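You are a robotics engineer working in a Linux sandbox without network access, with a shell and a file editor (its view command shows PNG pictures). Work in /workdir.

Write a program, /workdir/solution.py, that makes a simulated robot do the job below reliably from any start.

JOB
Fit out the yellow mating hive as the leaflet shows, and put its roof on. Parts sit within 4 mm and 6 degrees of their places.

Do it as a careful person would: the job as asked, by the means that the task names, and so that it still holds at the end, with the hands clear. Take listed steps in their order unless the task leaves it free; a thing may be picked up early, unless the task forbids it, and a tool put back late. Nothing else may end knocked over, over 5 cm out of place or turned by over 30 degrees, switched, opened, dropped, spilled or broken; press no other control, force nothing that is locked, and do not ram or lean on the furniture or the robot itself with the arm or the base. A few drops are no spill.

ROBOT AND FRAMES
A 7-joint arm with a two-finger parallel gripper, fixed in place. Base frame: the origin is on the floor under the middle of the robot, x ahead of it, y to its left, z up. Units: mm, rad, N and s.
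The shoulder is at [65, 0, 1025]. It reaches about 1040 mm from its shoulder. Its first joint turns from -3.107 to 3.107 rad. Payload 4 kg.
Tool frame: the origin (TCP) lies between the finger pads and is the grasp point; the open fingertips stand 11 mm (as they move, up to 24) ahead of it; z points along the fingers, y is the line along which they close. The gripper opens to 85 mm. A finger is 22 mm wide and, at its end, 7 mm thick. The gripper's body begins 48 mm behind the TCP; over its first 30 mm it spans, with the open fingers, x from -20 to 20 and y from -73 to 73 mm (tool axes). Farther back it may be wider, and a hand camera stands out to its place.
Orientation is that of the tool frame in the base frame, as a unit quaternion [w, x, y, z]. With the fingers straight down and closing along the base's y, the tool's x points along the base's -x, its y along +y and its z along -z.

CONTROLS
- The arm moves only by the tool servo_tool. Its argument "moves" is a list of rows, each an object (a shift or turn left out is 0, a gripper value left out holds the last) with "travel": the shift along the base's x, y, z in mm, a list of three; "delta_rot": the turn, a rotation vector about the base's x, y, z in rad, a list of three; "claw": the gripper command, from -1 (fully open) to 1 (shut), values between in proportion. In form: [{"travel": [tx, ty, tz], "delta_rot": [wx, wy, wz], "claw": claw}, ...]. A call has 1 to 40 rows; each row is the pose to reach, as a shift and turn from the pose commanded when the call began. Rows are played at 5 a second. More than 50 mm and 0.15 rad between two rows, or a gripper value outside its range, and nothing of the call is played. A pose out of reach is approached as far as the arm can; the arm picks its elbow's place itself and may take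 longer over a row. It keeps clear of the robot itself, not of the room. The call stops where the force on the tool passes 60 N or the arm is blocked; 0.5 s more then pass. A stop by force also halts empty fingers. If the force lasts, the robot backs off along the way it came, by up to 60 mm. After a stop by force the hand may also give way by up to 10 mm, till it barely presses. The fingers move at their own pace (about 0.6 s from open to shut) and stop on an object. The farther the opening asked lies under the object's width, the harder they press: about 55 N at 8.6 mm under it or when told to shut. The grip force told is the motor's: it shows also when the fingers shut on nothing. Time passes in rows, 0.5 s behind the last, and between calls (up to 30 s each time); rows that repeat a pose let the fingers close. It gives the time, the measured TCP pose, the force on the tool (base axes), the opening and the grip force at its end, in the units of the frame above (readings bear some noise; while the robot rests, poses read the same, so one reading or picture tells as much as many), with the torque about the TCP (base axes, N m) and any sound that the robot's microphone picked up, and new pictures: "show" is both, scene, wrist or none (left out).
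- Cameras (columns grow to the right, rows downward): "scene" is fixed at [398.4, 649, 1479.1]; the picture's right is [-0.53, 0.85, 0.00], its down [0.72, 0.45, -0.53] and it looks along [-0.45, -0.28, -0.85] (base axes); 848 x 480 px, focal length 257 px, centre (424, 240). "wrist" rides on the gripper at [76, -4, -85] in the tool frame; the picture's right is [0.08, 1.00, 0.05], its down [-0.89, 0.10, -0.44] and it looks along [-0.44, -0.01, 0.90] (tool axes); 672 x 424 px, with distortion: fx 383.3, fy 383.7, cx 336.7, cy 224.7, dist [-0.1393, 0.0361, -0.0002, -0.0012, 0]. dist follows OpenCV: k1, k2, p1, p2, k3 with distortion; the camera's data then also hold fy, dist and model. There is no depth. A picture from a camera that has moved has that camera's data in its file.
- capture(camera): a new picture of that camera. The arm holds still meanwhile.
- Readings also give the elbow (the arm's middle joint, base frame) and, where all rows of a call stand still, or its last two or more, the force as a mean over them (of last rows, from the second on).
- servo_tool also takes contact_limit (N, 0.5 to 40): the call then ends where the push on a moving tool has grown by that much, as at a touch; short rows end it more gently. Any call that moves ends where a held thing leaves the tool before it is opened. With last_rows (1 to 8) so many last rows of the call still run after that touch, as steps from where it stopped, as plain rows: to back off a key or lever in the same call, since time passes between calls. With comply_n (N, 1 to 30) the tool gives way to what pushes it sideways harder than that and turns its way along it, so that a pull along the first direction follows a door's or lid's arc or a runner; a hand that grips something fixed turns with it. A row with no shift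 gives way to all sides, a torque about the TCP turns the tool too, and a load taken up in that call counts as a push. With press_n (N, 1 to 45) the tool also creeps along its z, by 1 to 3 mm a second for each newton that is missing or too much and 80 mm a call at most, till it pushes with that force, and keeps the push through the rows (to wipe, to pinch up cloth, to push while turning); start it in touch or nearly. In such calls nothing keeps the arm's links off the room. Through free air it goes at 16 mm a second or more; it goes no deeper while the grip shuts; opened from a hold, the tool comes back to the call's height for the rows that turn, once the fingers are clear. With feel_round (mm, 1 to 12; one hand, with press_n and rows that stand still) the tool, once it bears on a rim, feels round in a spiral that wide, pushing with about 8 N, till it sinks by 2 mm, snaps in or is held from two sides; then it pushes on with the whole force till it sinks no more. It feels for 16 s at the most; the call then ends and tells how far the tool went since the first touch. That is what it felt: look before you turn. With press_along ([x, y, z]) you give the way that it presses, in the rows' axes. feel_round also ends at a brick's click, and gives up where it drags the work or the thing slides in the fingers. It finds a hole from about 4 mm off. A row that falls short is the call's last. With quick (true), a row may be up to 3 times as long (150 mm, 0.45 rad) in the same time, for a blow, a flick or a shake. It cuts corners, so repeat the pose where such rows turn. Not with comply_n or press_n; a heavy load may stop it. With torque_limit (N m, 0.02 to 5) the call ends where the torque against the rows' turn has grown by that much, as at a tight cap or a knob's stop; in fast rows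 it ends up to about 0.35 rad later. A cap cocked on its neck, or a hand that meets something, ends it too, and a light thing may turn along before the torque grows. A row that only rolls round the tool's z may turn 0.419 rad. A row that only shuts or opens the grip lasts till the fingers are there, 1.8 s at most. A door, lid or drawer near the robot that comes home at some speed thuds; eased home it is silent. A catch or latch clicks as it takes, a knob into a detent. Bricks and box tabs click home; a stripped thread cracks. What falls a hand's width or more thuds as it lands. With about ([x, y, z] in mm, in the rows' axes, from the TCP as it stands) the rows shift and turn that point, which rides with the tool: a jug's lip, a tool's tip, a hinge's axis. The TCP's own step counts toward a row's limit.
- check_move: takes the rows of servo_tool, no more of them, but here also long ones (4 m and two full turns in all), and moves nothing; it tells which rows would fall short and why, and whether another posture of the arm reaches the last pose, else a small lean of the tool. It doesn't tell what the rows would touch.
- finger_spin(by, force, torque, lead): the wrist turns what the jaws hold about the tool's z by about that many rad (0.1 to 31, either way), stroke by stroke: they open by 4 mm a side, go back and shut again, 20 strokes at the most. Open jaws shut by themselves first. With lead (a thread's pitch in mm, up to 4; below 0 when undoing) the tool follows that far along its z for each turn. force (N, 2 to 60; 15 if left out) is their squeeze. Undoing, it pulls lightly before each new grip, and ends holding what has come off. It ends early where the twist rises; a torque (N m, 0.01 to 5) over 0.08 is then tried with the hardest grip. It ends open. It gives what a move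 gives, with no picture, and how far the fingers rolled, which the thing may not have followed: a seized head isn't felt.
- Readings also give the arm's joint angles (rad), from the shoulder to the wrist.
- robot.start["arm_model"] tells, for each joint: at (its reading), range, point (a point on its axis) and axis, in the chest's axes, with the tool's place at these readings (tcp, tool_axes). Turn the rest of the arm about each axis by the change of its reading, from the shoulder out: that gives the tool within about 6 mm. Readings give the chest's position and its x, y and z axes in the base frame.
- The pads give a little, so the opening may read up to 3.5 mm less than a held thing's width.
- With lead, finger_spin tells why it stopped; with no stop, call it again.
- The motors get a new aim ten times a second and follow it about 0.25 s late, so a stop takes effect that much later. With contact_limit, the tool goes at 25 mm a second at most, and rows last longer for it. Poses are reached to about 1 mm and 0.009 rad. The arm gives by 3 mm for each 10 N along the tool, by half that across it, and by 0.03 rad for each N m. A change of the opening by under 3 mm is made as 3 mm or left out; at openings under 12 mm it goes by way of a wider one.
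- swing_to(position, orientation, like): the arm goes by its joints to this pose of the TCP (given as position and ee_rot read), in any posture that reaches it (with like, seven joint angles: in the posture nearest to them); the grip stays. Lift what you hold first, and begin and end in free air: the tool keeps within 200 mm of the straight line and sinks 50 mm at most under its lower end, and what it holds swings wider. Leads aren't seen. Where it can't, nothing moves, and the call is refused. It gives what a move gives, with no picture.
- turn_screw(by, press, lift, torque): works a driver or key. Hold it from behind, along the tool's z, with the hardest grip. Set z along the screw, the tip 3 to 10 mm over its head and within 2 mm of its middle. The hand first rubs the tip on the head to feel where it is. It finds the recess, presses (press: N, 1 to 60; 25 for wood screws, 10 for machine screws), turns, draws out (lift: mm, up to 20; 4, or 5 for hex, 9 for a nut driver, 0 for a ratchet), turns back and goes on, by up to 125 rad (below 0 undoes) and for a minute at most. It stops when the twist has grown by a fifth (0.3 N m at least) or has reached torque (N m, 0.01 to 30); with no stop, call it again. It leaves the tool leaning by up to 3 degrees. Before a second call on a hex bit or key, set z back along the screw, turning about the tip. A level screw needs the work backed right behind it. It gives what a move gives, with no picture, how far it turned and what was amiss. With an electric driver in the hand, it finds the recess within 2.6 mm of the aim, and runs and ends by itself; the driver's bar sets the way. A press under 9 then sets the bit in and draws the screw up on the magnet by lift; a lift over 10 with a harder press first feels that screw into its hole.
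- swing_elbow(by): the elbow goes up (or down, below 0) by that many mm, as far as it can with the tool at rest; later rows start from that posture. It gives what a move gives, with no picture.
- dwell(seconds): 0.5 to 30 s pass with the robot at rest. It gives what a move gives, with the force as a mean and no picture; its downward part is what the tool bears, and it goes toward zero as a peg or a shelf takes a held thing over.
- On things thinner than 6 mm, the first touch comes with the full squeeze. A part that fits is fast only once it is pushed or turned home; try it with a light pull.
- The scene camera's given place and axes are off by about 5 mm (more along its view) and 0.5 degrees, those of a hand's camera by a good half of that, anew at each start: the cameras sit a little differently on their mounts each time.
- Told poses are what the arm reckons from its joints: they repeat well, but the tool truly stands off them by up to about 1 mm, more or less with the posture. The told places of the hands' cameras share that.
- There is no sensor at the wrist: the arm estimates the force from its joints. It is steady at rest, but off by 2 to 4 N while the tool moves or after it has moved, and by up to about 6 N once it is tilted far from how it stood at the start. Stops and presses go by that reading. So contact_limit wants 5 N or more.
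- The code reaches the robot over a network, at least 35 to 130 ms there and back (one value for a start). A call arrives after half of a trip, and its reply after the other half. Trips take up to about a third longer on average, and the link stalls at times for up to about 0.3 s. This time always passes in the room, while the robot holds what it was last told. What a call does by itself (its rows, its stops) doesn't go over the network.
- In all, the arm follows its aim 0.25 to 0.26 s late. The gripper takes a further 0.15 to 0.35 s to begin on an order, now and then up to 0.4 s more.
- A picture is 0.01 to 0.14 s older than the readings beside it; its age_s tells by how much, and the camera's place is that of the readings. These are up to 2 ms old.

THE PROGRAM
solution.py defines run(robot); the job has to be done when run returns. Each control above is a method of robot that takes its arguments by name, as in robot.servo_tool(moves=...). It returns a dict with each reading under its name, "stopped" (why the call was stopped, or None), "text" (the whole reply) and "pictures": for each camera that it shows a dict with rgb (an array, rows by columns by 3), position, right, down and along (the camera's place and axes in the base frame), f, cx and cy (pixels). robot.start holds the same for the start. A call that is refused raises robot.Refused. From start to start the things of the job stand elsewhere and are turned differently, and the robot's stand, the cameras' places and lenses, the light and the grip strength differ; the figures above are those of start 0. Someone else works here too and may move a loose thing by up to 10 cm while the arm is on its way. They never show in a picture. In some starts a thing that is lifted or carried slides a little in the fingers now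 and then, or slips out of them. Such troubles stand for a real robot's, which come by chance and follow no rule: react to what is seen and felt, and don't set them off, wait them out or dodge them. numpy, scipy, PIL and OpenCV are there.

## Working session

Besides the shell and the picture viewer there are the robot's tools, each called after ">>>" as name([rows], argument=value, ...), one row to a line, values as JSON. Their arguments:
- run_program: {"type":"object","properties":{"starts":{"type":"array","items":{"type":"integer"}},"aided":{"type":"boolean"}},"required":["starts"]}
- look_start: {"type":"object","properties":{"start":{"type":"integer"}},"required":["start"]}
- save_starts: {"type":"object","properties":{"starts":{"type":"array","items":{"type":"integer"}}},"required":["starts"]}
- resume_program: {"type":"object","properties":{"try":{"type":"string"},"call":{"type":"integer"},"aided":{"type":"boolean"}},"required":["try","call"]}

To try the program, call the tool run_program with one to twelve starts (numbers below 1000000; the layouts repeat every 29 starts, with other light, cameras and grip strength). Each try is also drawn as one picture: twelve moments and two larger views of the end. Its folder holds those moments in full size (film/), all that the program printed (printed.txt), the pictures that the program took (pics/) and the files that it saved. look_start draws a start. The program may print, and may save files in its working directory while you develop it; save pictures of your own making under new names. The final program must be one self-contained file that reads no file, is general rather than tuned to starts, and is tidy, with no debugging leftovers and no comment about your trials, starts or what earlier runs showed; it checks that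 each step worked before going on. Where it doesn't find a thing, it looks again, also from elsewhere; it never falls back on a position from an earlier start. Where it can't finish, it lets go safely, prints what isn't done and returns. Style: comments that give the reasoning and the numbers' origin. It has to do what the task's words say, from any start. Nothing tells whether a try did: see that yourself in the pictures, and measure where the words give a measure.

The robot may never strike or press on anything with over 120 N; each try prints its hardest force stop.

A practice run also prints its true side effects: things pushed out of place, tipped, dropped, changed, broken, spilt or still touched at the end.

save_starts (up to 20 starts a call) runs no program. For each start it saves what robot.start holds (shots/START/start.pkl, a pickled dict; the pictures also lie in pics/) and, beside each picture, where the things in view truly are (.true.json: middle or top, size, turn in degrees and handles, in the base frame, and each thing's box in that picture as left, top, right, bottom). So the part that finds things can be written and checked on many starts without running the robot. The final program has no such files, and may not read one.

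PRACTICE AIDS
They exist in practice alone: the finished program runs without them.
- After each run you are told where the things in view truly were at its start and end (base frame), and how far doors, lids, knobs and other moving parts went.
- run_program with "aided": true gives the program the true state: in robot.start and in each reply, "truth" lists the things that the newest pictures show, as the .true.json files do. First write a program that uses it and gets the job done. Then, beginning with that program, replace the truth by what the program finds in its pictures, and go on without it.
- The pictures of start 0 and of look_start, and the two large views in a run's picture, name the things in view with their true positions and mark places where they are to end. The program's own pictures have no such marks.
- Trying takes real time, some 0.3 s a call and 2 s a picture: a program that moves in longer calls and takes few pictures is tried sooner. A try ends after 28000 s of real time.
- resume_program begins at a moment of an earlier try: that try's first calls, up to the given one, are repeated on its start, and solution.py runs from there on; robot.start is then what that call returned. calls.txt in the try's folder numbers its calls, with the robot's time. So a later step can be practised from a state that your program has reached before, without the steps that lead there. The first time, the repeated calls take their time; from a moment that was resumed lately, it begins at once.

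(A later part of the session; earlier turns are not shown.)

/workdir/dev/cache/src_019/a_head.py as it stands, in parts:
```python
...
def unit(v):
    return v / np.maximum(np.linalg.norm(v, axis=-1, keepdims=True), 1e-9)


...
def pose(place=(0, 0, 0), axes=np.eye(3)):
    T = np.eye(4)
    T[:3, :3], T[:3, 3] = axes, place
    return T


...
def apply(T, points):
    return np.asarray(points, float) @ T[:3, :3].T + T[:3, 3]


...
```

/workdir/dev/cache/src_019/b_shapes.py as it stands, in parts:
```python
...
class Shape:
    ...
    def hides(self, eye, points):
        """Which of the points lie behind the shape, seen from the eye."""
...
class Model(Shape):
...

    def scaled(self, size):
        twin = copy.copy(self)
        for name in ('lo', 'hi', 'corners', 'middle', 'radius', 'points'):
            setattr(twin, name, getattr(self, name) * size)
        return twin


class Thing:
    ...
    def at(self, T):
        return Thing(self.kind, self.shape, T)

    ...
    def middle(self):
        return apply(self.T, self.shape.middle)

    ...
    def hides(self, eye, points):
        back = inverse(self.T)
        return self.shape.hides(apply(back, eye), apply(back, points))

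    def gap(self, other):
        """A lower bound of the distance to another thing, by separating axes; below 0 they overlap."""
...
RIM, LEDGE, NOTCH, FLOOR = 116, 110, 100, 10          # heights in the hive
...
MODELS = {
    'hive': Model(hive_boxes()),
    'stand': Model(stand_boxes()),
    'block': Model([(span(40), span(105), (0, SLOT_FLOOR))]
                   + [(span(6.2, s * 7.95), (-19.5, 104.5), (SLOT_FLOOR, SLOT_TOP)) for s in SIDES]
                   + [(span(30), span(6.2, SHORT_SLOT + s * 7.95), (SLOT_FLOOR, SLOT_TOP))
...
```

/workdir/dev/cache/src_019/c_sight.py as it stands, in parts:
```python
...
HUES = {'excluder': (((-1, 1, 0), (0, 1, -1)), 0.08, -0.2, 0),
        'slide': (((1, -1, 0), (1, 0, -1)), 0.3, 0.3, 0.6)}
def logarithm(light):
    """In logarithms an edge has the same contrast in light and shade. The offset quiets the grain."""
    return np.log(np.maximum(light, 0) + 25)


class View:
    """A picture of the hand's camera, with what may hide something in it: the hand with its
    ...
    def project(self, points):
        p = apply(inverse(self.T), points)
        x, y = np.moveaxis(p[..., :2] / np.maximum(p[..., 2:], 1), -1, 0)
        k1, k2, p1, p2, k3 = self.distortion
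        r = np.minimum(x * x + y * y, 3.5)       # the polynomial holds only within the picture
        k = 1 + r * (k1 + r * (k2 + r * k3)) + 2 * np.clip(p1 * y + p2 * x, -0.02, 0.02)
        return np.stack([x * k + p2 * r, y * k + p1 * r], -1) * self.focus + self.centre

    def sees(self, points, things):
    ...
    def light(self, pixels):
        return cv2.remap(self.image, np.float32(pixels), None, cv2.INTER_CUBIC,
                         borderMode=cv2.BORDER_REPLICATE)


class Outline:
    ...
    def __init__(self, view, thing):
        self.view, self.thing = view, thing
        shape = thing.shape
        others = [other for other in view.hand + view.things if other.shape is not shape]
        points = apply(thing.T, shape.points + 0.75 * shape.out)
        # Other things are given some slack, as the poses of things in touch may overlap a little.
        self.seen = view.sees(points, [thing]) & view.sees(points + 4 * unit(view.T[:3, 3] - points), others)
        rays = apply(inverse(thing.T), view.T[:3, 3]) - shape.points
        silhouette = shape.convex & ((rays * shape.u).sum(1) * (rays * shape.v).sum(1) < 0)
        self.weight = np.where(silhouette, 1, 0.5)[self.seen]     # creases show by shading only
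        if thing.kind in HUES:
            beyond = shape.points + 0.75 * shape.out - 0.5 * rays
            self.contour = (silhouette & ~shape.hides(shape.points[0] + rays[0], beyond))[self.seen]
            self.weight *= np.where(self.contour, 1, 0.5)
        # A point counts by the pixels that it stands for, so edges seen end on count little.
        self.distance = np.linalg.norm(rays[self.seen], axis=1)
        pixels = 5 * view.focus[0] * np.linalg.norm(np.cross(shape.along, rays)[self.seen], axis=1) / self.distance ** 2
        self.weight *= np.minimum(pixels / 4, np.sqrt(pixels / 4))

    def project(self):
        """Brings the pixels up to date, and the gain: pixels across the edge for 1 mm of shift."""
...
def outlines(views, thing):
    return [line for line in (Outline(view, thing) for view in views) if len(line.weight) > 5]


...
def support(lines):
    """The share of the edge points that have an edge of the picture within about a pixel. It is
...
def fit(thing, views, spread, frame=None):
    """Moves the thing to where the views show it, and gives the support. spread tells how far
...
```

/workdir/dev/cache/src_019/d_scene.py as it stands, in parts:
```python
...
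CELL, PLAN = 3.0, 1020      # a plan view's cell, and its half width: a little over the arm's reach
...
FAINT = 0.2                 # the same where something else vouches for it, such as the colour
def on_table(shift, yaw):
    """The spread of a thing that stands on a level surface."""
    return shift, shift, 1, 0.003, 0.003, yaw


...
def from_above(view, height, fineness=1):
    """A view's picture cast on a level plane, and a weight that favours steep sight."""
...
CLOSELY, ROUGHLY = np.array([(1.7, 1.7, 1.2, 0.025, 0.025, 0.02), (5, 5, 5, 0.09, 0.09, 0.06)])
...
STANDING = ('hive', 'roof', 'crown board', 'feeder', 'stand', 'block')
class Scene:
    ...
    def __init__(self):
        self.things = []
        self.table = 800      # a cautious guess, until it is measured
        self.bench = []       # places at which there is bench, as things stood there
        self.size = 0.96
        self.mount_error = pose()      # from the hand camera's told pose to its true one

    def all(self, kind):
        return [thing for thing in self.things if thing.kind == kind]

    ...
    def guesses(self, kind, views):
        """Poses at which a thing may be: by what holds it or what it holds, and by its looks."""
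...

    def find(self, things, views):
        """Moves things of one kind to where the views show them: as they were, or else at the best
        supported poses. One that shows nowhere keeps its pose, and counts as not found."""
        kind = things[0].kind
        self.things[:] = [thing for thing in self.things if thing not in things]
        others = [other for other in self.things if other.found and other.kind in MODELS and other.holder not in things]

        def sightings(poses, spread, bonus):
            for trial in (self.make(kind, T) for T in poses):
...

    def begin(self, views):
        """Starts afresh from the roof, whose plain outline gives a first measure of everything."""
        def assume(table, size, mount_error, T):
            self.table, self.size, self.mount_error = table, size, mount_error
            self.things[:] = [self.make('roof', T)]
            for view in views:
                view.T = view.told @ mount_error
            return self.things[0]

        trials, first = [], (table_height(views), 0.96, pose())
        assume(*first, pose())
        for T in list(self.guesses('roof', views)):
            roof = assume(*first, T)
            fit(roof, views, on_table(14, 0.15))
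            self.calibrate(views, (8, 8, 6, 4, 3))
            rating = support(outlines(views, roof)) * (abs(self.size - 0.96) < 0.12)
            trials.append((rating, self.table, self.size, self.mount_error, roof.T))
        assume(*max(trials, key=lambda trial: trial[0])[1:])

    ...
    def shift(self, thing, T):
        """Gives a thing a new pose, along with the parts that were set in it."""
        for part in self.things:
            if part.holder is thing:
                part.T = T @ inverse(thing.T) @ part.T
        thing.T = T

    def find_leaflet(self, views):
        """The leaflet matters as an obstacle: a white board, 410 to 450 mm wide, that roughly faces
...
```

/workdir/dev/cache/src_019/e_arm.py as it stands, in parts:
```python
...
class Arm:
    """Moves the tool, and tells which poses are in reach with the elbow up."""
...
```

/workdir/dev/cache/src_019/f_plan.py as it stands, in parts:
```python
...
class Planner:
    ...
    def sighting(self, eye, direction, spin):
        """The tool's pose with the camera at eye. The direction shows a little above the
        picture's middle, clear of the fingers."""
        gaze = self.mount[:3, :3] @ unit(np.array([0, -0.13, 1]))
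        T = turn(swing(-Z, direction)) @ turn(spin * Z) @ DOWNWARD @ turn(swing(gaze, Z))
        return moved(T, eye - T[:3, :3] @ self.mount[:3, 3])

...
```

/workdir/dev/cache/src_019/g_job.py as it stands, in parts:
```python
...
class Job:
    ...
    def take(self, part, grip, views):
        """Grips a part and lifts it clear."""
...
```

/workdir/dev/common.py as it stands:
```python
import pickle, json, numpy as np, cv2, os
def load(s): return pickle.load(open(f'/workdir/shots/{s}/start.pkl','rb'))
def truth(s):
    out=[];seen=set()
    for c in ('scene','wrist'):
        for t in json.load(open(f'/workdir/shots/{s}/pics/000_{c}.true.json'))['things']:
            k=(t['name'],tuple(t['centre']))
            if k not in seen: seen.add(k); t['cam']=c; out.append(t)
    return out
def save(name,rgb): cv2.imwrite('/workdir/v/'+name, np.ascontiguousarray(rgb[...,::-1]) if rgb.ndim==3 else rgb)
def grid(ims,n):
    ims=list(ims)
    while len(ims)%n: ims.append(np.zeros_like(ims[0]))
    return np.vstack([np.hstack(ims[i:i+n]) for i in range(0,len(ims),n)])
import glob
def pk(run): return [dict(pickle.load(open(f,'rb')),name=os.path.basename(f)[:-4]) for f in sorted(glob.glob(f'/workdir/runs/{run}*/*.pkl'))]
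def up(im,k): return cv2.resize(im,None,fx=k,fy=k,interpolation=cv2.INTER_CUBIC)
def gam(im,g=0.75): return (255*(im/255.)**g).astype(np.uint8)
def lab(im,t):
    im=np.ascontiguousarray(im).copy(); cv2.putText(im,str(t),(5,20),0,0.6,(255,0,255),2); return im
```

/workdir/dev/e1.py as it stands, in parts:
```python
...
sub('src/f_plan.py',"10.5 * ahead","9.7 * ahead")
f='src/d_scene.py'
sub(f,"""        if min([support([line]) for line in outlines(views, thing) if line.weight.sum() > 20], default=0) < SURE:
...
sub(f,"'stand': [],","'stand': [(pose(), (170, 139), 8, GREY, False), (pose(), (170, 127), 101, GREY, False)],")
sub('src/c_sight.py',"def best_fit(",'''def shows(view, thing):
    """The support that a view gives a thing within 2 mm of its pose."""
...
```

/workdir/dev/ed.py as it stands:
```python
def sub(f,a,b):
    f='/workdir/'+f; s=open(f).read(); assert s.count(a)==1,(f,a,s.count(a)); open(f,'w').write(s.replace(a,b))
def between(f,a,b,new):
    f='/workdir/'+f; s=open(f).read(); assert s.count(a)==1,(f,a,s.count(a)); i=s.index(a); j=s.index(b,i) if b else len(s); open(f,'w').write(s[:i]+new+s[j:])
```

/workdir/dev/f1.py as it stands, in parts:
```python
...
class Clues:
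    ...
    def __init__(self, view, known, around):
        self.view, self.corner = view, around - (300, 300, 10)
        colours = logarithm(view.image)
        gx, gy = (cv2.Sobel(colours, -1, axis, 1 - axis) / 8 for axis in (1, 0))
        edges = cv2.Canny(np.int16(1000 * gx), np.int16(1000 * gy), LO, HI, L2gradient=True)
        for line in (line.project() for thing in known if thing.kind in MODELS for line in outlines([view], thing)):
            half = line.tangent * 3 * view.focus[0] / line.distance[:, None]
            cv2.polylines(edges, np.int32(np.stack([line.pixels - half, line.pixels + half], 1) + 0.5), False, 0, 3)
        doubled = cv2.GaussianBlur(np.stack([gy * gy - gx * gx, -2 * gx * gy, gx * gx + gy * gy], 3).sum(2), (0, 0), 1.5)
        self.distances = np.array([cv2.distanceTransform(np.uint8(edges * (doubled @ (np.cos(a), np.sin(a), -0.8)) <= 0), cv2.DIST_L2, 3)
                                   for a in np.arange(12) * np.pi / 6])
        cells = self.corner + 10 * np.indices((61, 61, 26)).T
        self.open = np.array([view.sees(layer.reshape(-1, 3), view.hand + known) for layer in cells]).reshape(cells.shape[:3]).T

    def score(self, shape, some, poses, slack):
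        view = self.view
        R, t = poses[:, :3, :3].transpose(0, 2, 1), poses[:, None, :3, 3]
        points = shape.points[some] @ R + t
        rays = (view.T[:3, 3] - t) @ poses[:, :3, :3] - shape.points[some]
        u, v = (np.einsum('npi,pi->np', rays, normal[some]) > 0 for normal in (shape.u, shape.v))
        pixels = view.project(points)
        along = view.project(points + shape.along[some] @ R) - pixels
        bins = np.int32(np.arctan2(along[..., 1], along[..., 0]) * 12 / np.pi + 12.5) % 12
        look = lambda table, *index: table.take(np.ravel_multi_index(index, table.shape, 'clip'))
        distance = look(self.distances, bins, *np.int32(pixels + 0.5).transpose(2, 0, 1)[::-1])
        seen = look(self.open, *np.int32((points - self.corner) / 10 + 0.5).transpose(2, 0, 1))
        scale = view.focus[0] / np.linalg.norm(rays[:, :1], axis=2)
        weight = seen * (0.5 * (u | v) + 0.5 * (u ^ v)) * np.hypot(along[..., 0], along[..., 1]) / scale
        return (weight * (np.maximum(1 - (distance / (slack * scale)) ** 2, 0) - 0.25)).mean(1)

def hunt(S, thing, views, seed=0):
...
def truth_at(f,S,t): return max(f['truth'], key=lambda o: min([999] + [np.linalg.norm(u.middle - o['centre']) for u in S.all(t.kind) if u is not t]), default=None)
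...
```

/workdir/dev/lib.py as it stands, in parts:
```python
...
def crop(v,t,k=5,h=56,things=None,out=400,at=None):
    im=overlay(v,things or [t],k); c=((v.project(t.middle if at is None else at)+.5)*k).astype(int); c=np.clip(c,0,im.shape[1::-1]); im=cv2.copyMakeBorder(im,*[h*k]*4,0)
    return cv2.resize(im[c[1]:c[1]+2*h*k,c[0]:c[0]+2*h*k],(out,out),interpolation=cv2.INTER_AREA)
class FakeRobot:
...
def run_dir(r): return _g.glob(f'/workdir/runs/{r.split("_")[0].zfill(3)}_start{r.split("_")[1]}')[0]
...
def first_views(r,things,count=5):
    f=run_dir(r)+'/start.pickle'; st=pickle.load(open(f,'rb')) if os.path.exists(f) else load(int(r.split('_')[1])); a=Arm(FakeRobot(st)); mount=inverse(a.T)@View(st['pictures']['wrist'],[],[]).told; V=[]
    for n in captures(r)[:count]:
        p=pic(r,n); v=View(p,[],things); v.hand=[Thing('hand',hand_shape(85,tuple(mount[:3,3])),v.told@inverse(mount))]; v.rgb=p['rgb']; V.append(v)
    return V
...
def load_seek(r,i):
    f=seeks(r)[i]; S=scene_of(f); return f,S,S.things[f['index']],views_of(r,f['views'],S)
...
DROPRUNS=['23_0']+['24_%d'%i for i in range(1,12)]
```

```bash
cd /workdir/dev && export OMP_NUM_THREADS=1 && sed -i 's/np.linalg.norm(rays\[:, :1\], axis=2)/np.linalg.norm(rays, axis=2)/' f1.py && (python f1.py "[3]" 0 > o1 2>&1 &  python f1.py "[3]" 1 > o2 2>&1; wait; cat o1 o2 | sort -k2,2 | cut -d'|' -f1-2) && python - <<'P'
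from lib import *
from f1 import truth_at
ims=[]
for r in DROPRUNS:
    f,S,t,_=load_seek(r,1); V=first_views(r,[]); tot=0; W=0
    for v in V:
        v.T=v.told@S.mount_error; c,w=from_above(v,S.table); tot=tot+c*w[...,None]; W=W+w
    im=gam(np.uint8(np.clip(np.exp(tot/(W[...,None]+1e-6))-25,0,255))); im=np.ascontiguousarray(im)
    px=lambda p: tuple(int((x+PLAN)/CELL) for x in p[:2])
    cv2.circle(im,px(truth_at(f,S,t)['centre']),17,(255,0,255),2); cv2.circle(im,px((60,0)),int(735/3),(0,255,255),1); cv2.circle(im,px((60,0)),4,(0,255,255),-1)
    ims.append(lab(im[140:,210:][::-1],r))
save('a.png',cv2.resize(grid(ims,4),None,fx=.9,fy=.9,interpolation=cv2.INTER_AREA))
P
```

```text
23_0 3 crown 2+7+1 57 | 0.08 9.69(33.62) g50 e263 t103 
24_1 3 crown 2+7+1 44 | 0.24 -2.55(21.16) g36 e255 t80 
24_10 3 crown 2+7+0 0 | 0.14 3.74(14.47) g107 e297 t89 
24_11 3 roof 2+7+1 0 | 0.19 2.29(39.82) g57 e260 t94 
24_2 3 roof 2+8+1 0 | 0.13 1.75(55.79) g88 e248 t101 
24_3 3 crown 2+8+0 0 | 0.18 8.29(31.29) g101 e295 t94 
24_4 3 crown 2+8+1 0 | 0.17 0.23(1.97) g114 e268 t90 
24_5 3 roof 2+8+1 0 | 0.11 11.35(114.87) g45 e249 t96 
24_6 3 crown 2+7+1 0 | 0.17 3.56(13.93) g102 e291 t94 
24_7 3 crown 2+7+1 180 | 0.21 6.22(18.32) g37 e323 t98 
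24_8 3 roof 2+7+1 31 | 0.13 9.73(48.52) g46 e202 t82 
24_9 3 crown 2+7+1 0 | 0.17 6.85(27.61) g67 e259 t87 
```

View /workdir/v/a.png

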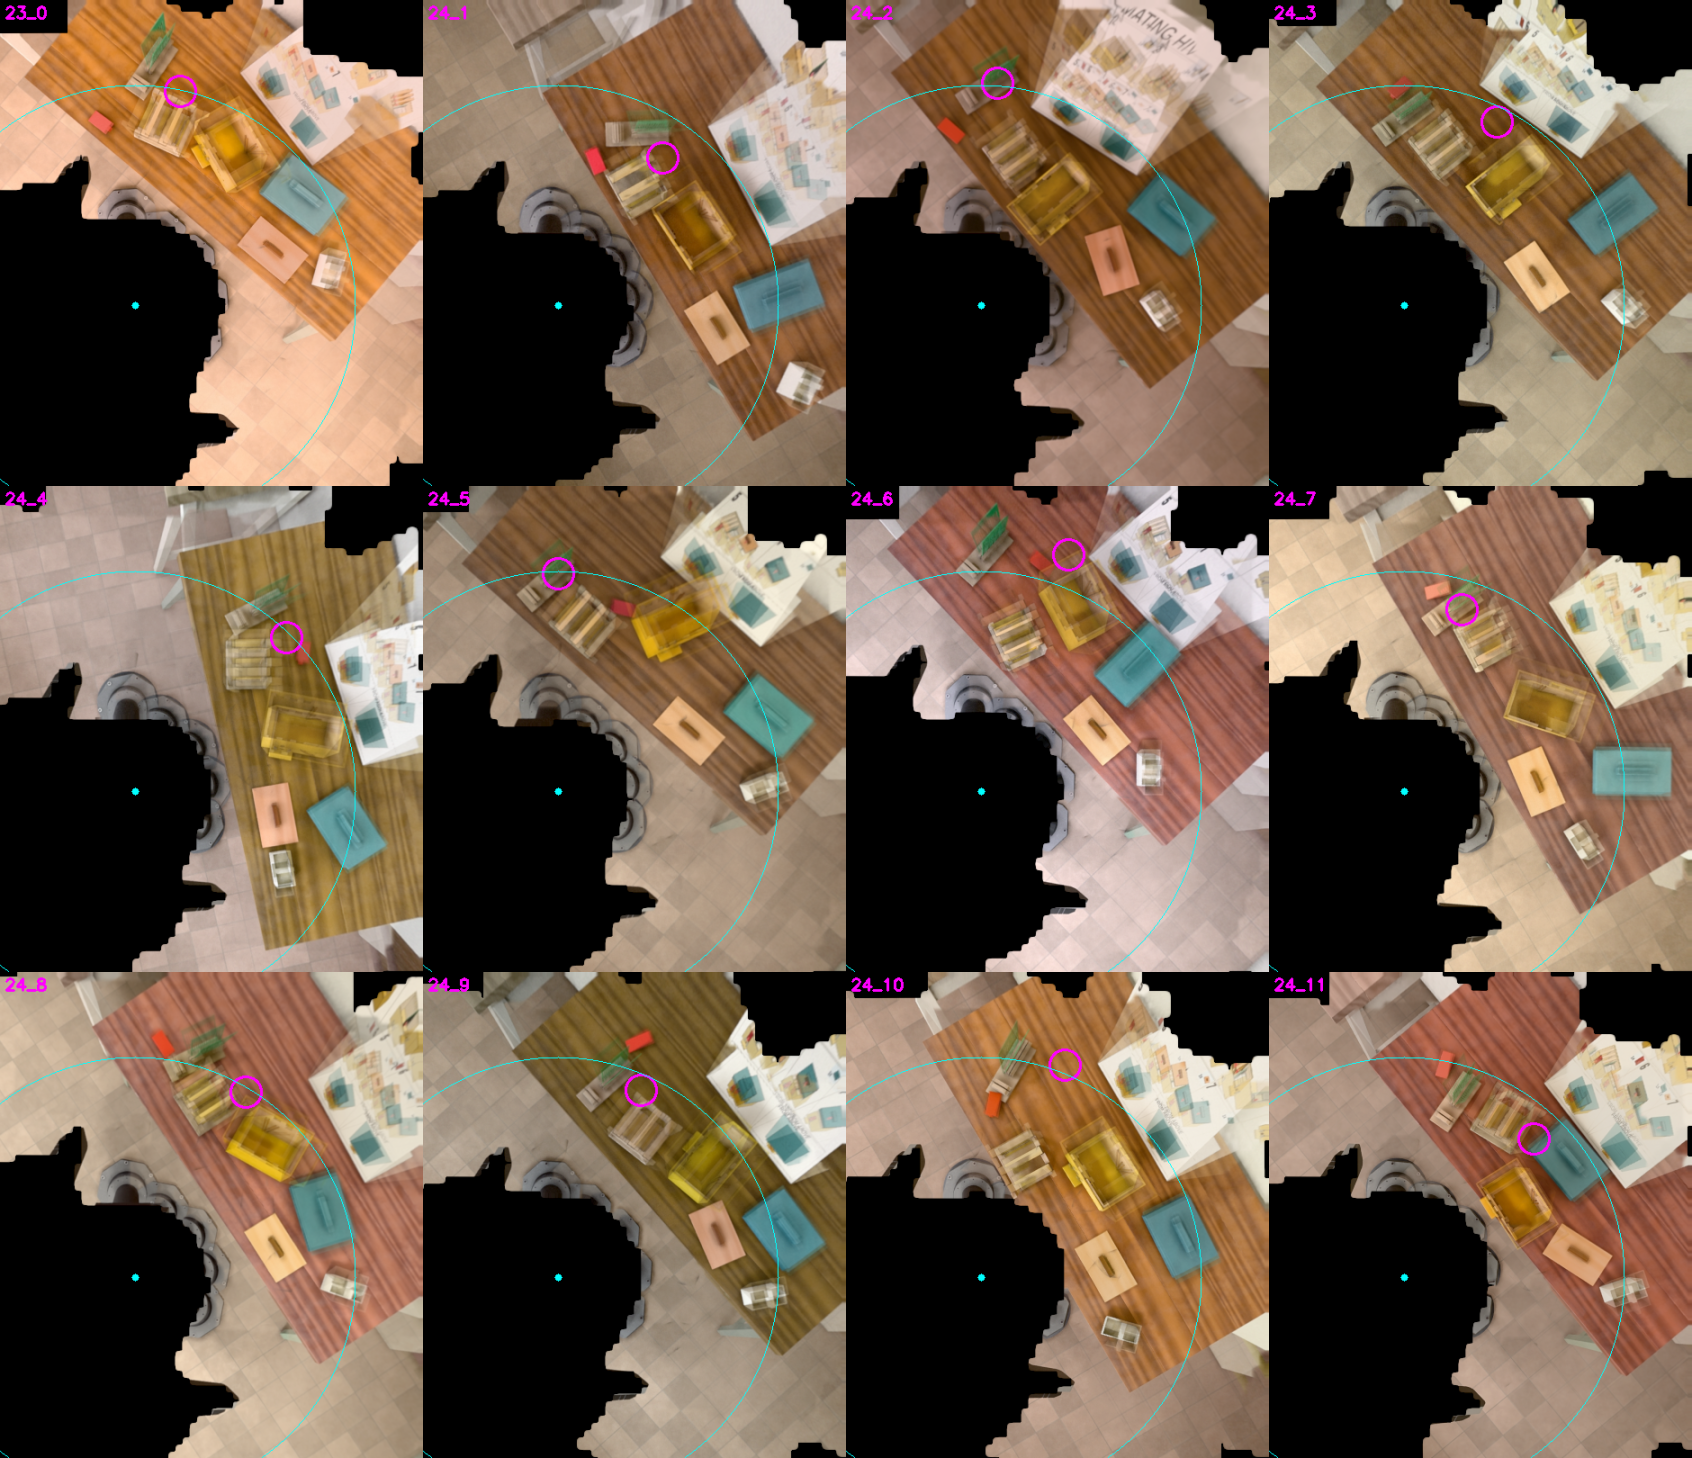

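```bash
cd /workdir/dev && export OMP_NUM_THREADS=1 && python - <<'P'
from ed import *
sub('dev/f1.py',"reshape(cells.shape[:3]).T\n","reshape(cells.shape[:3]).T\n        self.open = np.pad(self.open[1:-1,1:-1,1:-1],1)\n")
sub('dev/f1.py',"(300, 300, 10)","(300, 300, 20)")
sub('dev/f1.py',"np.hypot(along[..., 0], along[..., 1]) / scale","np.minimum(np.hypot(along[..., 0], along[..., 1]) / scale, 1)")
P
(python f1.py "[0,3]" 0 > o1 2>&1 &  python f1.py "[0,3]" 1 > o2 2>&1; wait; cat o1 o2 | sort -k2,2 | cut -d'|' -f1-3); python - <<'P'
from f1 import *
ims=[]
for r,i in (('24_1',2),('24_9',0)):
    f,S,t,V=load_seek(r,i); out,_=hunt(S,t,V); u=max(out,key=lambda x:x[1])[-1]; t.T=u.T; ims+=[crop(v,t,2,80,[t],320) for v in V]
save('a.png',grid(ims,4))
P
```

```text
23_0 0 frame 2+7+1 7 | 0.70 0.33(0.28) g-1 e1 t6 | 0.70 0.33(0.40) g-1 e1 t6 
24_1 0 frame 2+7+1 35 | 0.66 0.25(0.16) g-0 e1 t35 | 0.67 0.25(0.32) g-0 e1 t35 
24_10 0 frame 2+7+1 43 | 0.83 0.36(0.43) g-3 e1 t42 | 0.83 0.36(0.43) g-3 e1 t42 
24_11 0 frame 2+7+1 0 | 0.65 0.40(0.42) g-0 e1 t2 | 0.35 0.36(0.41) g-9 e29 t21 
24_2 0 frame 2+7+1 6 | 0.61 0.45(0.44) g-5 e4 t10 | 0.61 0.45(0.45) g-5 e4 t10 
24_3 0 frame 2+7+1 82 | 0.76 0.56(0.32) g0 e0 t81 | 0.76 0.56(0.62) g0 e0 t81 
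24_4 0 frame 2+7+1 39 | 0.63 0.35(0.26) g-1 e1 t38 | 0.63 0.34(0.39) g-1 e1 t38 
24_5 0 frame 2+7+1 84 | 0.70 0.77(0.63) g2 e1 t84 | 0.70 0.77(0.90) g2 e1 t84 
24_6 0 frame 3+7+1 72 | 0.72 0.42(0.41) g-1 e0 t72 | 0.39 0.14(0.19) g10 e295 t62 
24_7 0 frame 2+7+1 37 | 0.68 0.42(0.34) g-1 e1 t37 | 0.68 0.42(0.48) g-1 e1 t37 
24_8 0 frame 2+7+1 6 | 0.30 0.08(0.11) g-11 e24 t9 | 0.25 0.07(0.16) g-4 e11 t168 
24_9 0 frame 2+7+1 88 | 0.64 0.26(0.39) g62 e4 t81 | 0.40 0.24(0.29) g63 e18 t55 
23_0 3 crown 2+7+1 57 | 0.82 1.18(1.21) g2 e1 t57 | 0.82 1.18(1.01) g2 e1 t57 
24_1 3 crown 2+7+1 44 | 0.75 0.79(0.81) g-1 e1 t44 | 0.75 0.79(0.48) g-1 e1 t44 
24_10 3 crown 2+7+1 0 | 0.81 1.45(0.99) g68 e1 t1 | 0.81 1.45(1.49) g68 e1 t1 
24_11 3 roof 2+7+2 0 | 0.21 0.36(0.51) g26 e14 t178 | 0.27 0.35(0.41) g28 e2 t168 
24_2 3 roof 2+7+2 0 | 0.24 0.36(0.29) g-12 e14 t180 | 0.24 0.34(0.42) g-11 e14 t180 
24_3 3 crown 2+6+1 0 | 0.81 1.34(0.41) g2 e1 t0 | 0.81 1.34(0.63) g2 e1 t0 
24_4 3 crown 2+7+1 0 | 0.81 1.39(0.61) g23 e1 t1 | 0.81 1.39(1.13) g23 e1 t1 
24_5 3 roof 2+7+2 0 | 0.20 0.32(0.47) g56 e13 t179 | 0.26 0.30(0.44) g60 e4 t167 
24_6 3 crown 2+7+1 0 | 0.84 1.34(0.74) g2 e0 t0 | 0.84 1.34(1.37) g2 e0 t0 
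24_7 3 crown 2+7+1 180 | 0.83 0.95(0.97) g71 e1 t180 | 0.83 0.95(0.93) g71 e1 t180 
24_8 3 roof 2+7+2 31 | 0.76 0.44(0.27) g-18 e0 t31 | 0.76 0.44(0.26) g-18 e0 t31 
24_9 3 crown 2+7+1 0 | 0.83 1.25(0.41) g-0 e1 t0 | 0.83 1.25(1.24) g-0 e1 t0 
```

View /workdir/v/a.png

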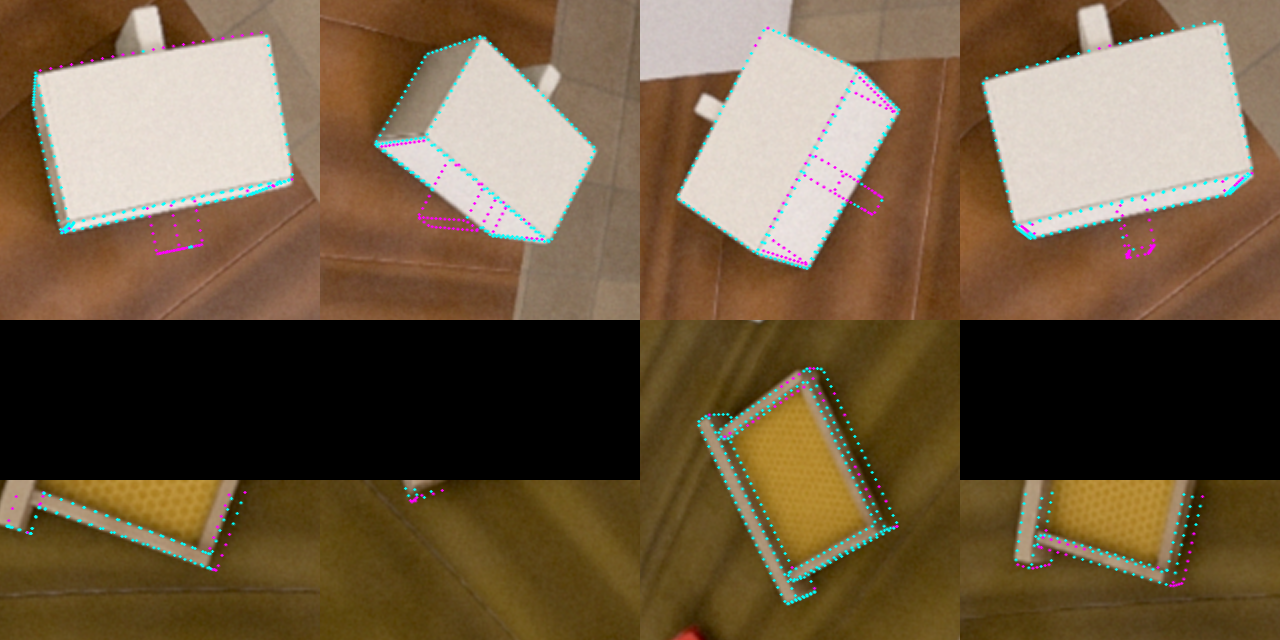

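```bash
cd /workdir/dev && export OMP_NUM_THREADS=1 && cat >> ../src/c_sight.py <<'P'


def looked_up(table, *index):
    """The entries nearest to fractional indices."""
    return table.take(np.ravel_multi_index([np.int32(i + 0.5) for i in index], table.shape, 'clip'))


class Clues:
    """The edges in a view that the known things do not account for, prepared for rating many
    poses of a shape at once. Only places within 300 mm of a point on the bench are considered."""

    def __init__(self, view, known, around):
        self.view, self.corner = view, around - (310, 310, 10)
        gx, gy = (cv2.Sobel(logarithm(view.image), -1, axis, 1 - axis) / 8 for axis in (1, 0))
        edges = cv2.Canny(np.int16(1000 * gx), np.int16(1000 * gy), 45, 100, L2gradient=True)
        for line in (line for thing in known if thing.kind in MODELS for line in outlines([view], thing)):
            half = line.project().tangent * 3 * view.focus[0] / line.distance[:, None]
            strokes = np.stack([line.pixels - half, line.pixels + half], 1)
            cv2.polylines(edges, np.int32(strokes + 0.5), False, 0, 3)
        # For each of twelve directions, the distance to the nearest edge that runs about that way.
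        doubled = np.stack([gy * gy - gx * gx, -2 * gx * gy, gx * gx + gy * gy], 3).sum(2)
        doubled = cv2.GaussianBlur(doubled, (0, 0), 1.5) * edges[..., None]
        self.distances = np.array([
            cv2.distanceTransform(np.uint8(doubled @ (np.cos(a), np.sin(a), -0.8) <= 0), cv2.DIST_L2, 3)
            for a in np.arange(12) * np.pi / 6])
        layers = self.corner + 10 + 10 * np.indices((61, 61, 25)).T.reshape(25, -1, 3)
        self.in_sight = np.pad(np.reshape([view.sees(layer, view.hand + known) for layer in layers], (25, 61, 61)).T, 1)

    def rate(self, shape, some, poses, slack):
        """For each pose, how well some of the shape's edge points lie within slack mm of the clues."""
        view, R = self.view, poses[:, :3, :3]
        points = shape.points[some] @ R.transpose(0, 2, 1) + poses[:, None, :3, 3]
        pixels = view.project(points)
        across, down = (view.project(points + shape.along[some] @ R.transpose(0, 2, 1)) - pixels).T
        scale = view.focus[0] / np.linalg.norm(view.T[:3, 3] - points, axis=2).T
        side = unit(((view.T[:3, 3] - poses[:, None, :3, 3]) @ R)[:, 0] - shape.middle)
        weight = (looked_up(shape.aspects, *(4 + 4 * side.T), some[:, None])
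                  * looked_up(self.in_sight, *(points - self.corner).T / 10)
                  * np.minimum(np.hypot(across, down) / scale, 1))
        direction = np.round(np.arctan2(down, across) * 12 / np.pi) % 12
        off = looked_up(self.distances, direction, *pixels.T[::-1]) / (scale * slack)
        return (weight * (np.maximum(1 - off ** 2, 0) - 0.25)).mean(0)     # chance gives about a quarter


def likely_poses(shape, clues, around, random):
    """Poses in which a fallen shape may lie near a point on the bench. Many random ones are rated,
    and the best of them are varied again and again, by less each time."""
    count, quarter_turns = 150000, Rotation.create_group('O')
    edge_points = np.flatnonzero(shape.convex)
    centre = shape.points[edge_points].mean(0)

    def toppled(share, count):
        return Rotation.from_rotvec(random.choice(quarter_turns.as_rotvec(), count) * (random.random((count, 1)) < share))

    # It mostly lies roughly on one of its sides, and as often on the bench as on other things.
    turns = (Rotation.from_rotvec(random.normal(size=(count, 3)) * random.uniform(0, 0.7, (count, 1)))
             * Rotation.from_rotvec(random.uniform(0, 2 * np.pi, (count, 1)) * Z) * toppled(0.6, count))
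    places = around + random.normal(size=(count, 3)) * random.uniform(30, 130, (count, 1)) * (1, 1, 0)
    places[:, 2] += np.maximum(random.uniform(-RIM, RIM, count), 0) - (turns.inv().apply(Z) @ (shape.corners - centre).T).min(1)
    for slack, points, keep in ((16, 40, 2000), (12, 48, 800), (9, 64, 400), (7, 64, 200), (5, 96, 100),
                                (4, 96, 50), (3, 128, 25), (3, 128, 10)):
        poses = np.tile(pose(), (len(places), 1, 1))
        poses[:, :3, :3], poses[:, :3, 3] = turns.as_matrix(), places - turns.apply(centre)
        some = edge_points[np.linspace(0, len(edge_points) - 1, points).astype(int)]
        rating = np.hstack([sum(clue.rate(shape, some, batch, slack) for clue in clues)
                            for batch in np.array_split(poses, len(poses) // 400)])
        rating -= (poses[:, 2, :3] @ shape.corners.T).min(1) + poses[:, 2, 3] < around[2] - slack
        # Of poses that are much alike only one goes on, so that rivals stay in the race.
        order = np.argsort(-rating)
        likeness = np.int32(np.hstack([places / 25, 2 * poses[:, :3, 2], 2 * abs(poses[:, :3, 0])]))
        best = order[np.sort(np.unique(likeness[order], axis=0, return_index=True)[1])[:keep]]
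        parents = np.resize(best, 2000 * slack)
        shifts, tilts = random.normal(0, slack / 2, (2, len(parents), 3))
        places = np.vstack([places[best], places[parents] + shifts])
        turns = Rotation.concatenate([turns[best], Rotation.from_rotvec(1.5 * tilts / shape.radius) * turns[parents]
                                      * toppled(0.2, len(parents))])
    return poses[best]
P
python - <<'P'
from ed import *
sub('src/b_shapes.py','''    def scaled(self, size):''','''    @functools.cached_property
    def aspects(self):
        """For a 9 x 9 x 9 grid of directions, how well each edge point shows from there."""
        def weights(side):
            silhouette = (self.u @ side) * (self.v @ side) < 0
            return ~self.hides(self.middle + 350 * side, self.points + 0.75 * self.out) * (0.5 + 0.5 * silhouette)

        return np.reshape([weights(unit(np.array(cell) - 3.99)) for cell in np.ndindex(9, 9, 9)], (9, 9, 9, -1))

    def scaled(self, size):''')
between('src/d_scene.py','    def find(self, things, views):','    def begin(self, views):','''    def sighting(self, thing, T, views, spread):
        """Fits a twin of a thing from a pose. Gives by how much its support passes what chance may
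        give somewhere on the bench, and the twin."""
        others = [other for other in self.things if other.found and other.kind in MODELS and thing not in (other, other.holder)]
        twin = thing.at(T)
        if any(twin.gap(other) < -14 for other in others):
            return -1, twin
        rating = fit(twin, views, spread)
        if thing.kind not in STANDING or twin.T[2, 2] < 0.999:
            rating = fit(twin, views, 2 * CLOSELY)
        # A pose that is mostly hidden may owe its support to the edges of what hides it.
        points = apply(twin.T, twin.shape.points + twin.shape.out)
        shown, whole = (sum(view.sees(points, view.hand + [twin] + hiding).sum() for view in views) for hiding in (others, []))
        if shown < 0.3 * whole or any(twin.gap(other) < -7 for other in others):
            return -1, twin
        return rating - (FAINT if thing.kind in HUES else 0.48) - 0.1 * (thing.kind == 'slide'), twin

    def confirm(self, things, views):
        """Follows things that have been nudged, and marks those in view that are gone from their places."""
        for thing in things:
            if thing.found and sum(line.weight.sum() for line in outlines(views, thing)) > 20:
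                margin, twin = self.sighting(thing, thing.T, views, on_table(7, 0.06))
                thing.found = margin > -0.1
                if thing.found:
                    self.shift(thing, twin.T)

    def find(self, kind, views):
        """Looks all over the bench for the things of a kind that are missing. One that shows nowhere
        keeps its pose."""
        missing = [thing for thing in self.all(kind) if not thing.found]
        spread = on_table(25, 0.3) if kind in ('excluder', 'block') else on_table(14, 0.15)
        rated = [self.sighting(missing[0], T, views, spread) for T in self.guesses(kind, views)] if missing else []
        for margin, twin in sorted(rated, key=lambda pair: -pair[0]):
            if missing and margin > 0 and all(twin.gap(thing) > 0 for thing in self.all(kind) if thing.found):
                nearest = min(missing, key=lambda thing: np.linalg.norm(thing.middle - twin.middle))
                self.shift(nearest, twin.T)
                missing.remove(nearest)

    def hunt(self, thing, views):
        """Looks for a thing in any pose, near the place where it is thought to be."""
        known = [other for other in self.things if other.found and other is not thing]
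        around = np.append(thing.middle[:2], self.table)
        clues = [Clues(view, known, around) for view in views]
        best, edge_points = 0.015 * len(views), np.flatnonzero(thing.shape.convex)
        for T in likely_poses(thing.shape, clues, around, self.random):
            twin = thing.at(T)
            rating = [fit(twin, views, spread) for spread in (2 * ROUGHLY, ROUGHLY, CLOSELY)][-1]
            worth = rating * sum(clue.rate(thing.shape, edge_points, twin.T[None], 2.5)[0] for clue in clues)
            if rating > 0.45 and worth > best:
                best = worth
                self.shift(thing, twin.T)
        return best

''')
sub('src/d_scene.py','''        thing.T = T

    def find_leaflet''','''        thing.T, thing.found = T, True

    def find_leaflet''')
sub('src/d_scene.py','''"""Gives a thing a new pose, along''','''"""Gives a thing the pose at which it has been found, along''')
sub('src/d_scene.py','''to its true one
''','''to its true one
        self.random = np.random.default_rng(0)
''')
sub('src/c_sight.py',"for other in view.hand + view.things if other.shape is not shape]","for other in view.hand + view.things if other.found and other.shape is not shape]")
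P
cat > f2.py <<'P'
from lib import *
import sys,time
def truth_at(f,S,t): return max(f['truth'], key=lambda o: min([999] + [np.linalg.norm(u.middle - o['centre']) for u in S.all(t.kind) if u is not t]), default=None)
if __name__=='__main__':
    out={}
    for r in DROPRUNS[int(sys.argv[2])::2]:
        for i in eval(sys.argv[1]):
            f,S,t,V=load_seek(r,i); o=truth_at(f,S,t); t0=time.time(); S.random=np.random.default_rng(int(os.environ.get('SEED',0)))
            for u in S.things: u.found |= i==0 and u is not t
            was=[u for u in S.things if u.found and u.kind in MODELS]; S.confirm(was,V)
            w=S.hunt(t,V); out[r,i]=t.T
            print(r,i,t.kind[:5],'%.0fs'%(time.time()-t0),t.found,'w%.2f s%.2f e%.0f t%.0f/%s'%(w or 0,support(outlines(V,t)),np.linalg.norm(t.middle-o['centre']),np.degrees(np.arccos(t.T[2,2])),o['tilt']),*[u.kind for u in was if not u.found],flush=True)
    pickle.dump(out,open('cache/hunt%s.pk'%sys.argv[2],'wb'))
P
(python f2.py "[0,1,2,3]" 0 > o1 2>&1 &  python f2.py "[0,1,2,3]" 1 > o2 2>&1; wait; cat o1 o2 | sort -k2,2 | paste - - )
```

```text
23_0 0 frame 14s True w0.24 s0.77 e0 t7/7	24_1 0 frame 14s True w0.22 s0.67 e1 t35/35
24_10 0 frame 15s True w0.34 s0.83 e1 t42/43	24_11 0 frame 15s True w0.30 s0.64 e1 t2/0
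24_2 0 frame 15s True w0.26 s0.69 e2 t6/6 block	24_3 0 frame 15s True w0.42 s0.76 e0 t81/82
24_4 0 frame 15s True w0.24 s0.63 e1 t38/39	24_5 0 frame 15s True w0.51 s0.70 e2 t84/84
24_6 0 frame 16s True w0.35 s0.73 e0 t72/72	24_7 0 frame 15s True w0.33 s0.68 e1 t37/37
24_8 0 frame 15s True w0.30 s0.75 e1 t6/6 block	24_9 0 frame 15s True w0.29 s0.73 e1 t87/88
23_0 1 exclu 13s True w0.98 s0.79 e2 t88/87	24_1 1 exclu 13s True w0.82 s0.79 e1 t88/92
24_10 1 exclu 13s True w1.03 s0.78 e1 t90/90	24_11 1 exclu 14s True w0.91 s0.82 e2 t79/79
24_2 1 exclu 13s True w0.16 s0.46 e1 t179/0	24_3 1 exclu 14s True w0.50 s0.81 e2 t91/90
24_4 1 exclu 13s True w0.91 s0.80 e2 t90/90	24_5 1 exclu 13s True w0.25 s0.70 e1 t2/2
24_6 1 exclu 14s True w0.63 s0.79 e1 t90/90 slide	24_7 1 exclu 14s True w0.52 s0.73 e2 t57/57
24_8 1 exclu 13s True w0.69 s0.71 e1 t90/90 roof block	24_9 1 exclu 14s True w0.82 s0.76 e2 t89/91
23_0 2 feede 14s True w0.56 s0.68 e1 t0/0	24_1 2 feede 14s True w0.58 s0.82 e1 t91/90
24_10 2 feede 14s True w0.81 s0.72 e1 t0/0 block	24_11 2 feede 14s True w0.85 s0.78 e1 t0/0
24_2 2 feede 15s True w0.57 s0.71 e0 t0/0 block	24_3 2 feede 14s True w0.80 s0.76 e1 t0/0
24_4 2 feede 14s True w0.75 s0.73 e1 t5/5 block	24_5 2 feede 14s True w0.62 s0.66 e2 t0/0
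24_6 2 feede 15s True w0.78 s0.74 e1 t0/0	24_7 2 feede 14s True w0.58 s0.70 e1 t0/0
24_8 2 feede 14s False w0.06 s0.04 e839 t0/90 block	24_9 2 feede 15s True w0.76 s0.71 e0 t0/0
23_0 3 crown 14s True w0.93 s0.82 e1 t57/57	24_1 3 crown 15s True w0.59 s0.75 e1 t44/44
24_10 3 crown 14s True w1.01 s0.79 e1 t1/0 block	24_11 3 roof 17s True w0.73 s0.83 e1 t0/0
24_2 3 roof 17s True w0.55 s0.82 e2 t1/0 block	24_3 3 crown 14s True w1.02 s0.81 e1 t1/0
24_4 3 crown 14s True w1.24 s0.92 e13 t179/0 block	24_5 3 roof 17s True w0.57 s0.77 e2 t0/0
24_6 3 crown 14s True w1.06 s0.84 e0 t0/0 block	24_7 3 crown 14s True w0.81 s0.83 e1 t180/180
24_8 3 roof 17s True w0.46 s0.76 e0 t31/31 block	24_9 3 crown 14s True w1.04 s0.83 e1 t0/0
```

```bash
cd /workdir/dev && export OMP_NUM_THREADS=1 && python - <<'P'
from lib import *
for r,i,k in (('24_2',0,'block'),('24_8',0,'block'),('24_10',2,'block'),('24_4',2,'block'),('24_6',3,'block'),('24_8',1,'roof')):
    f,S,t,V=load_seek(r,i); b=S.all(k)[0]; u=b.at(b.T); rt=fit(u,V,on_table(7,.06)); O=[o for o in S.things if o.found and o is not b and o.kind in MODELS]
    pts=apply(u.T,u.shape.points+u.shape.out)
    print(r,i,round(rt,2),[round(l.weight.sum()) for l in outlines(V,b)],min((round(b.gap(o)),o.kind) for o in O),[sum(v.sees(pts,v.hand+[u]+h).sum() for v in V) for h in (O,[])],b.middle)
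P
grep -h "^   block" ../runs/024_*/log.txt; grep -h "find block" ../runs/024_start[28]/log.txt
```

```text
24_2 0 0.7 [21, 23, 3] (-4, 'roof') [np.int64(186), np.int64(910)] [667.79 260.99 753.25]
24_8 0 0.51 [15, 24, 24] (-7, 'roof') [np.int64(151), np.int64(868)] [634.08 219.6  759.08]
24_10 2 0.63 [14, 80, 95] (-4, 'roof') [np.int64(82), np.int64(957)] [685.47 107.14 749.79]
24_4 2 0.42 [62, 71, 55] (-6, 'roof') [np.int64(141), np.int64(1350)] [ 736.54 -160.99  752.26]
24_6 3 0.67 [28, 72, 41] (-4, 'roof') [np.int64(114), np.int64(1603)] [584.11 380.18 761.63]
24_8 1 0.6 [8, 20] (-7, 'block') [np.int64(91), np.int64(412)] [671.45 213.43 770.81]
   block [ 322.   572.5  752.2] -88 ERR -1.0,-0.5,0.2/-0.0 tilt 0 
   block [ 685.5  107.1  749.8] -154  
   block [ 230.4  585.3  751.8] -35 ERR -0.6,-0.7,-0.2/0.1 tilt 0 
   block [ 667.8  261.   753.2] -131  
   block [  56.5  621.2  745.5] -53  
   block [ 736.5 -161.   752.3] 33  
   block [  25.   694.5  750.5] -48  
   block [ 584.1  380.2  761.6] -45 ERR 513.1,-403.8,0.6/-3.1 tilt 0 
   block [ 219.8  606.8  753.1] -54  
   block [ 634.1  219.6  759.1] 17 ERR 380.1,-506.4,0.1/81.0 tilt 0 
   block [ 216.9  643.7  762.8] -48  
  find block True 0.75 [ 666.4  257.1  757.6]
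  find block True 0.74 [ 667.8  261.   753.2] moved 0
  find block True 0.78 [ 632.9  217.   759.5]
  find block True 0.69 [ 634.1  219.6  759.1] moved 0
```

```bash
cd /workdir/dev && export OMP_NUM_THREADS=1 && python - <<'P'
from lib import *
f,S,t,V=load_seek('24_11',0); st=pickle.load(open(run_dir('24_11')+'/start.pickle','rb')); p=st['pictures']['scene']; sv=View(p,[],[]); sv.rgb=p['rgb']
print(Arm(FakeRobot(st)).shoulder)
ims=[]
for v in (sv,V[3],V[0]):
    g=np.dstack(np.meshgrid(np.arange(-300,400,1.5),np.arange(400,-400,-1.5),740.)); im=gam(np.uint8(np.clip(v.light(v.project(g)),0,255)),.55)*v.sees(g.reshape(-1,3),[]).reshape(*g.shape[:2],1); im=np.ascontiguousarray(im)
    for x in range(-300,400,100):
        for y in range(-400,400,100): cv2.circle(im,(int((x+300)/1.5),int((400-y)/1.5)),4 if x==y==0 else 2,(255,0,0),-1)
    ims.append(im)
save('a.png',grid(ims,3))
P
```

```text
[  60.1     0.08 1024.8 ]
```

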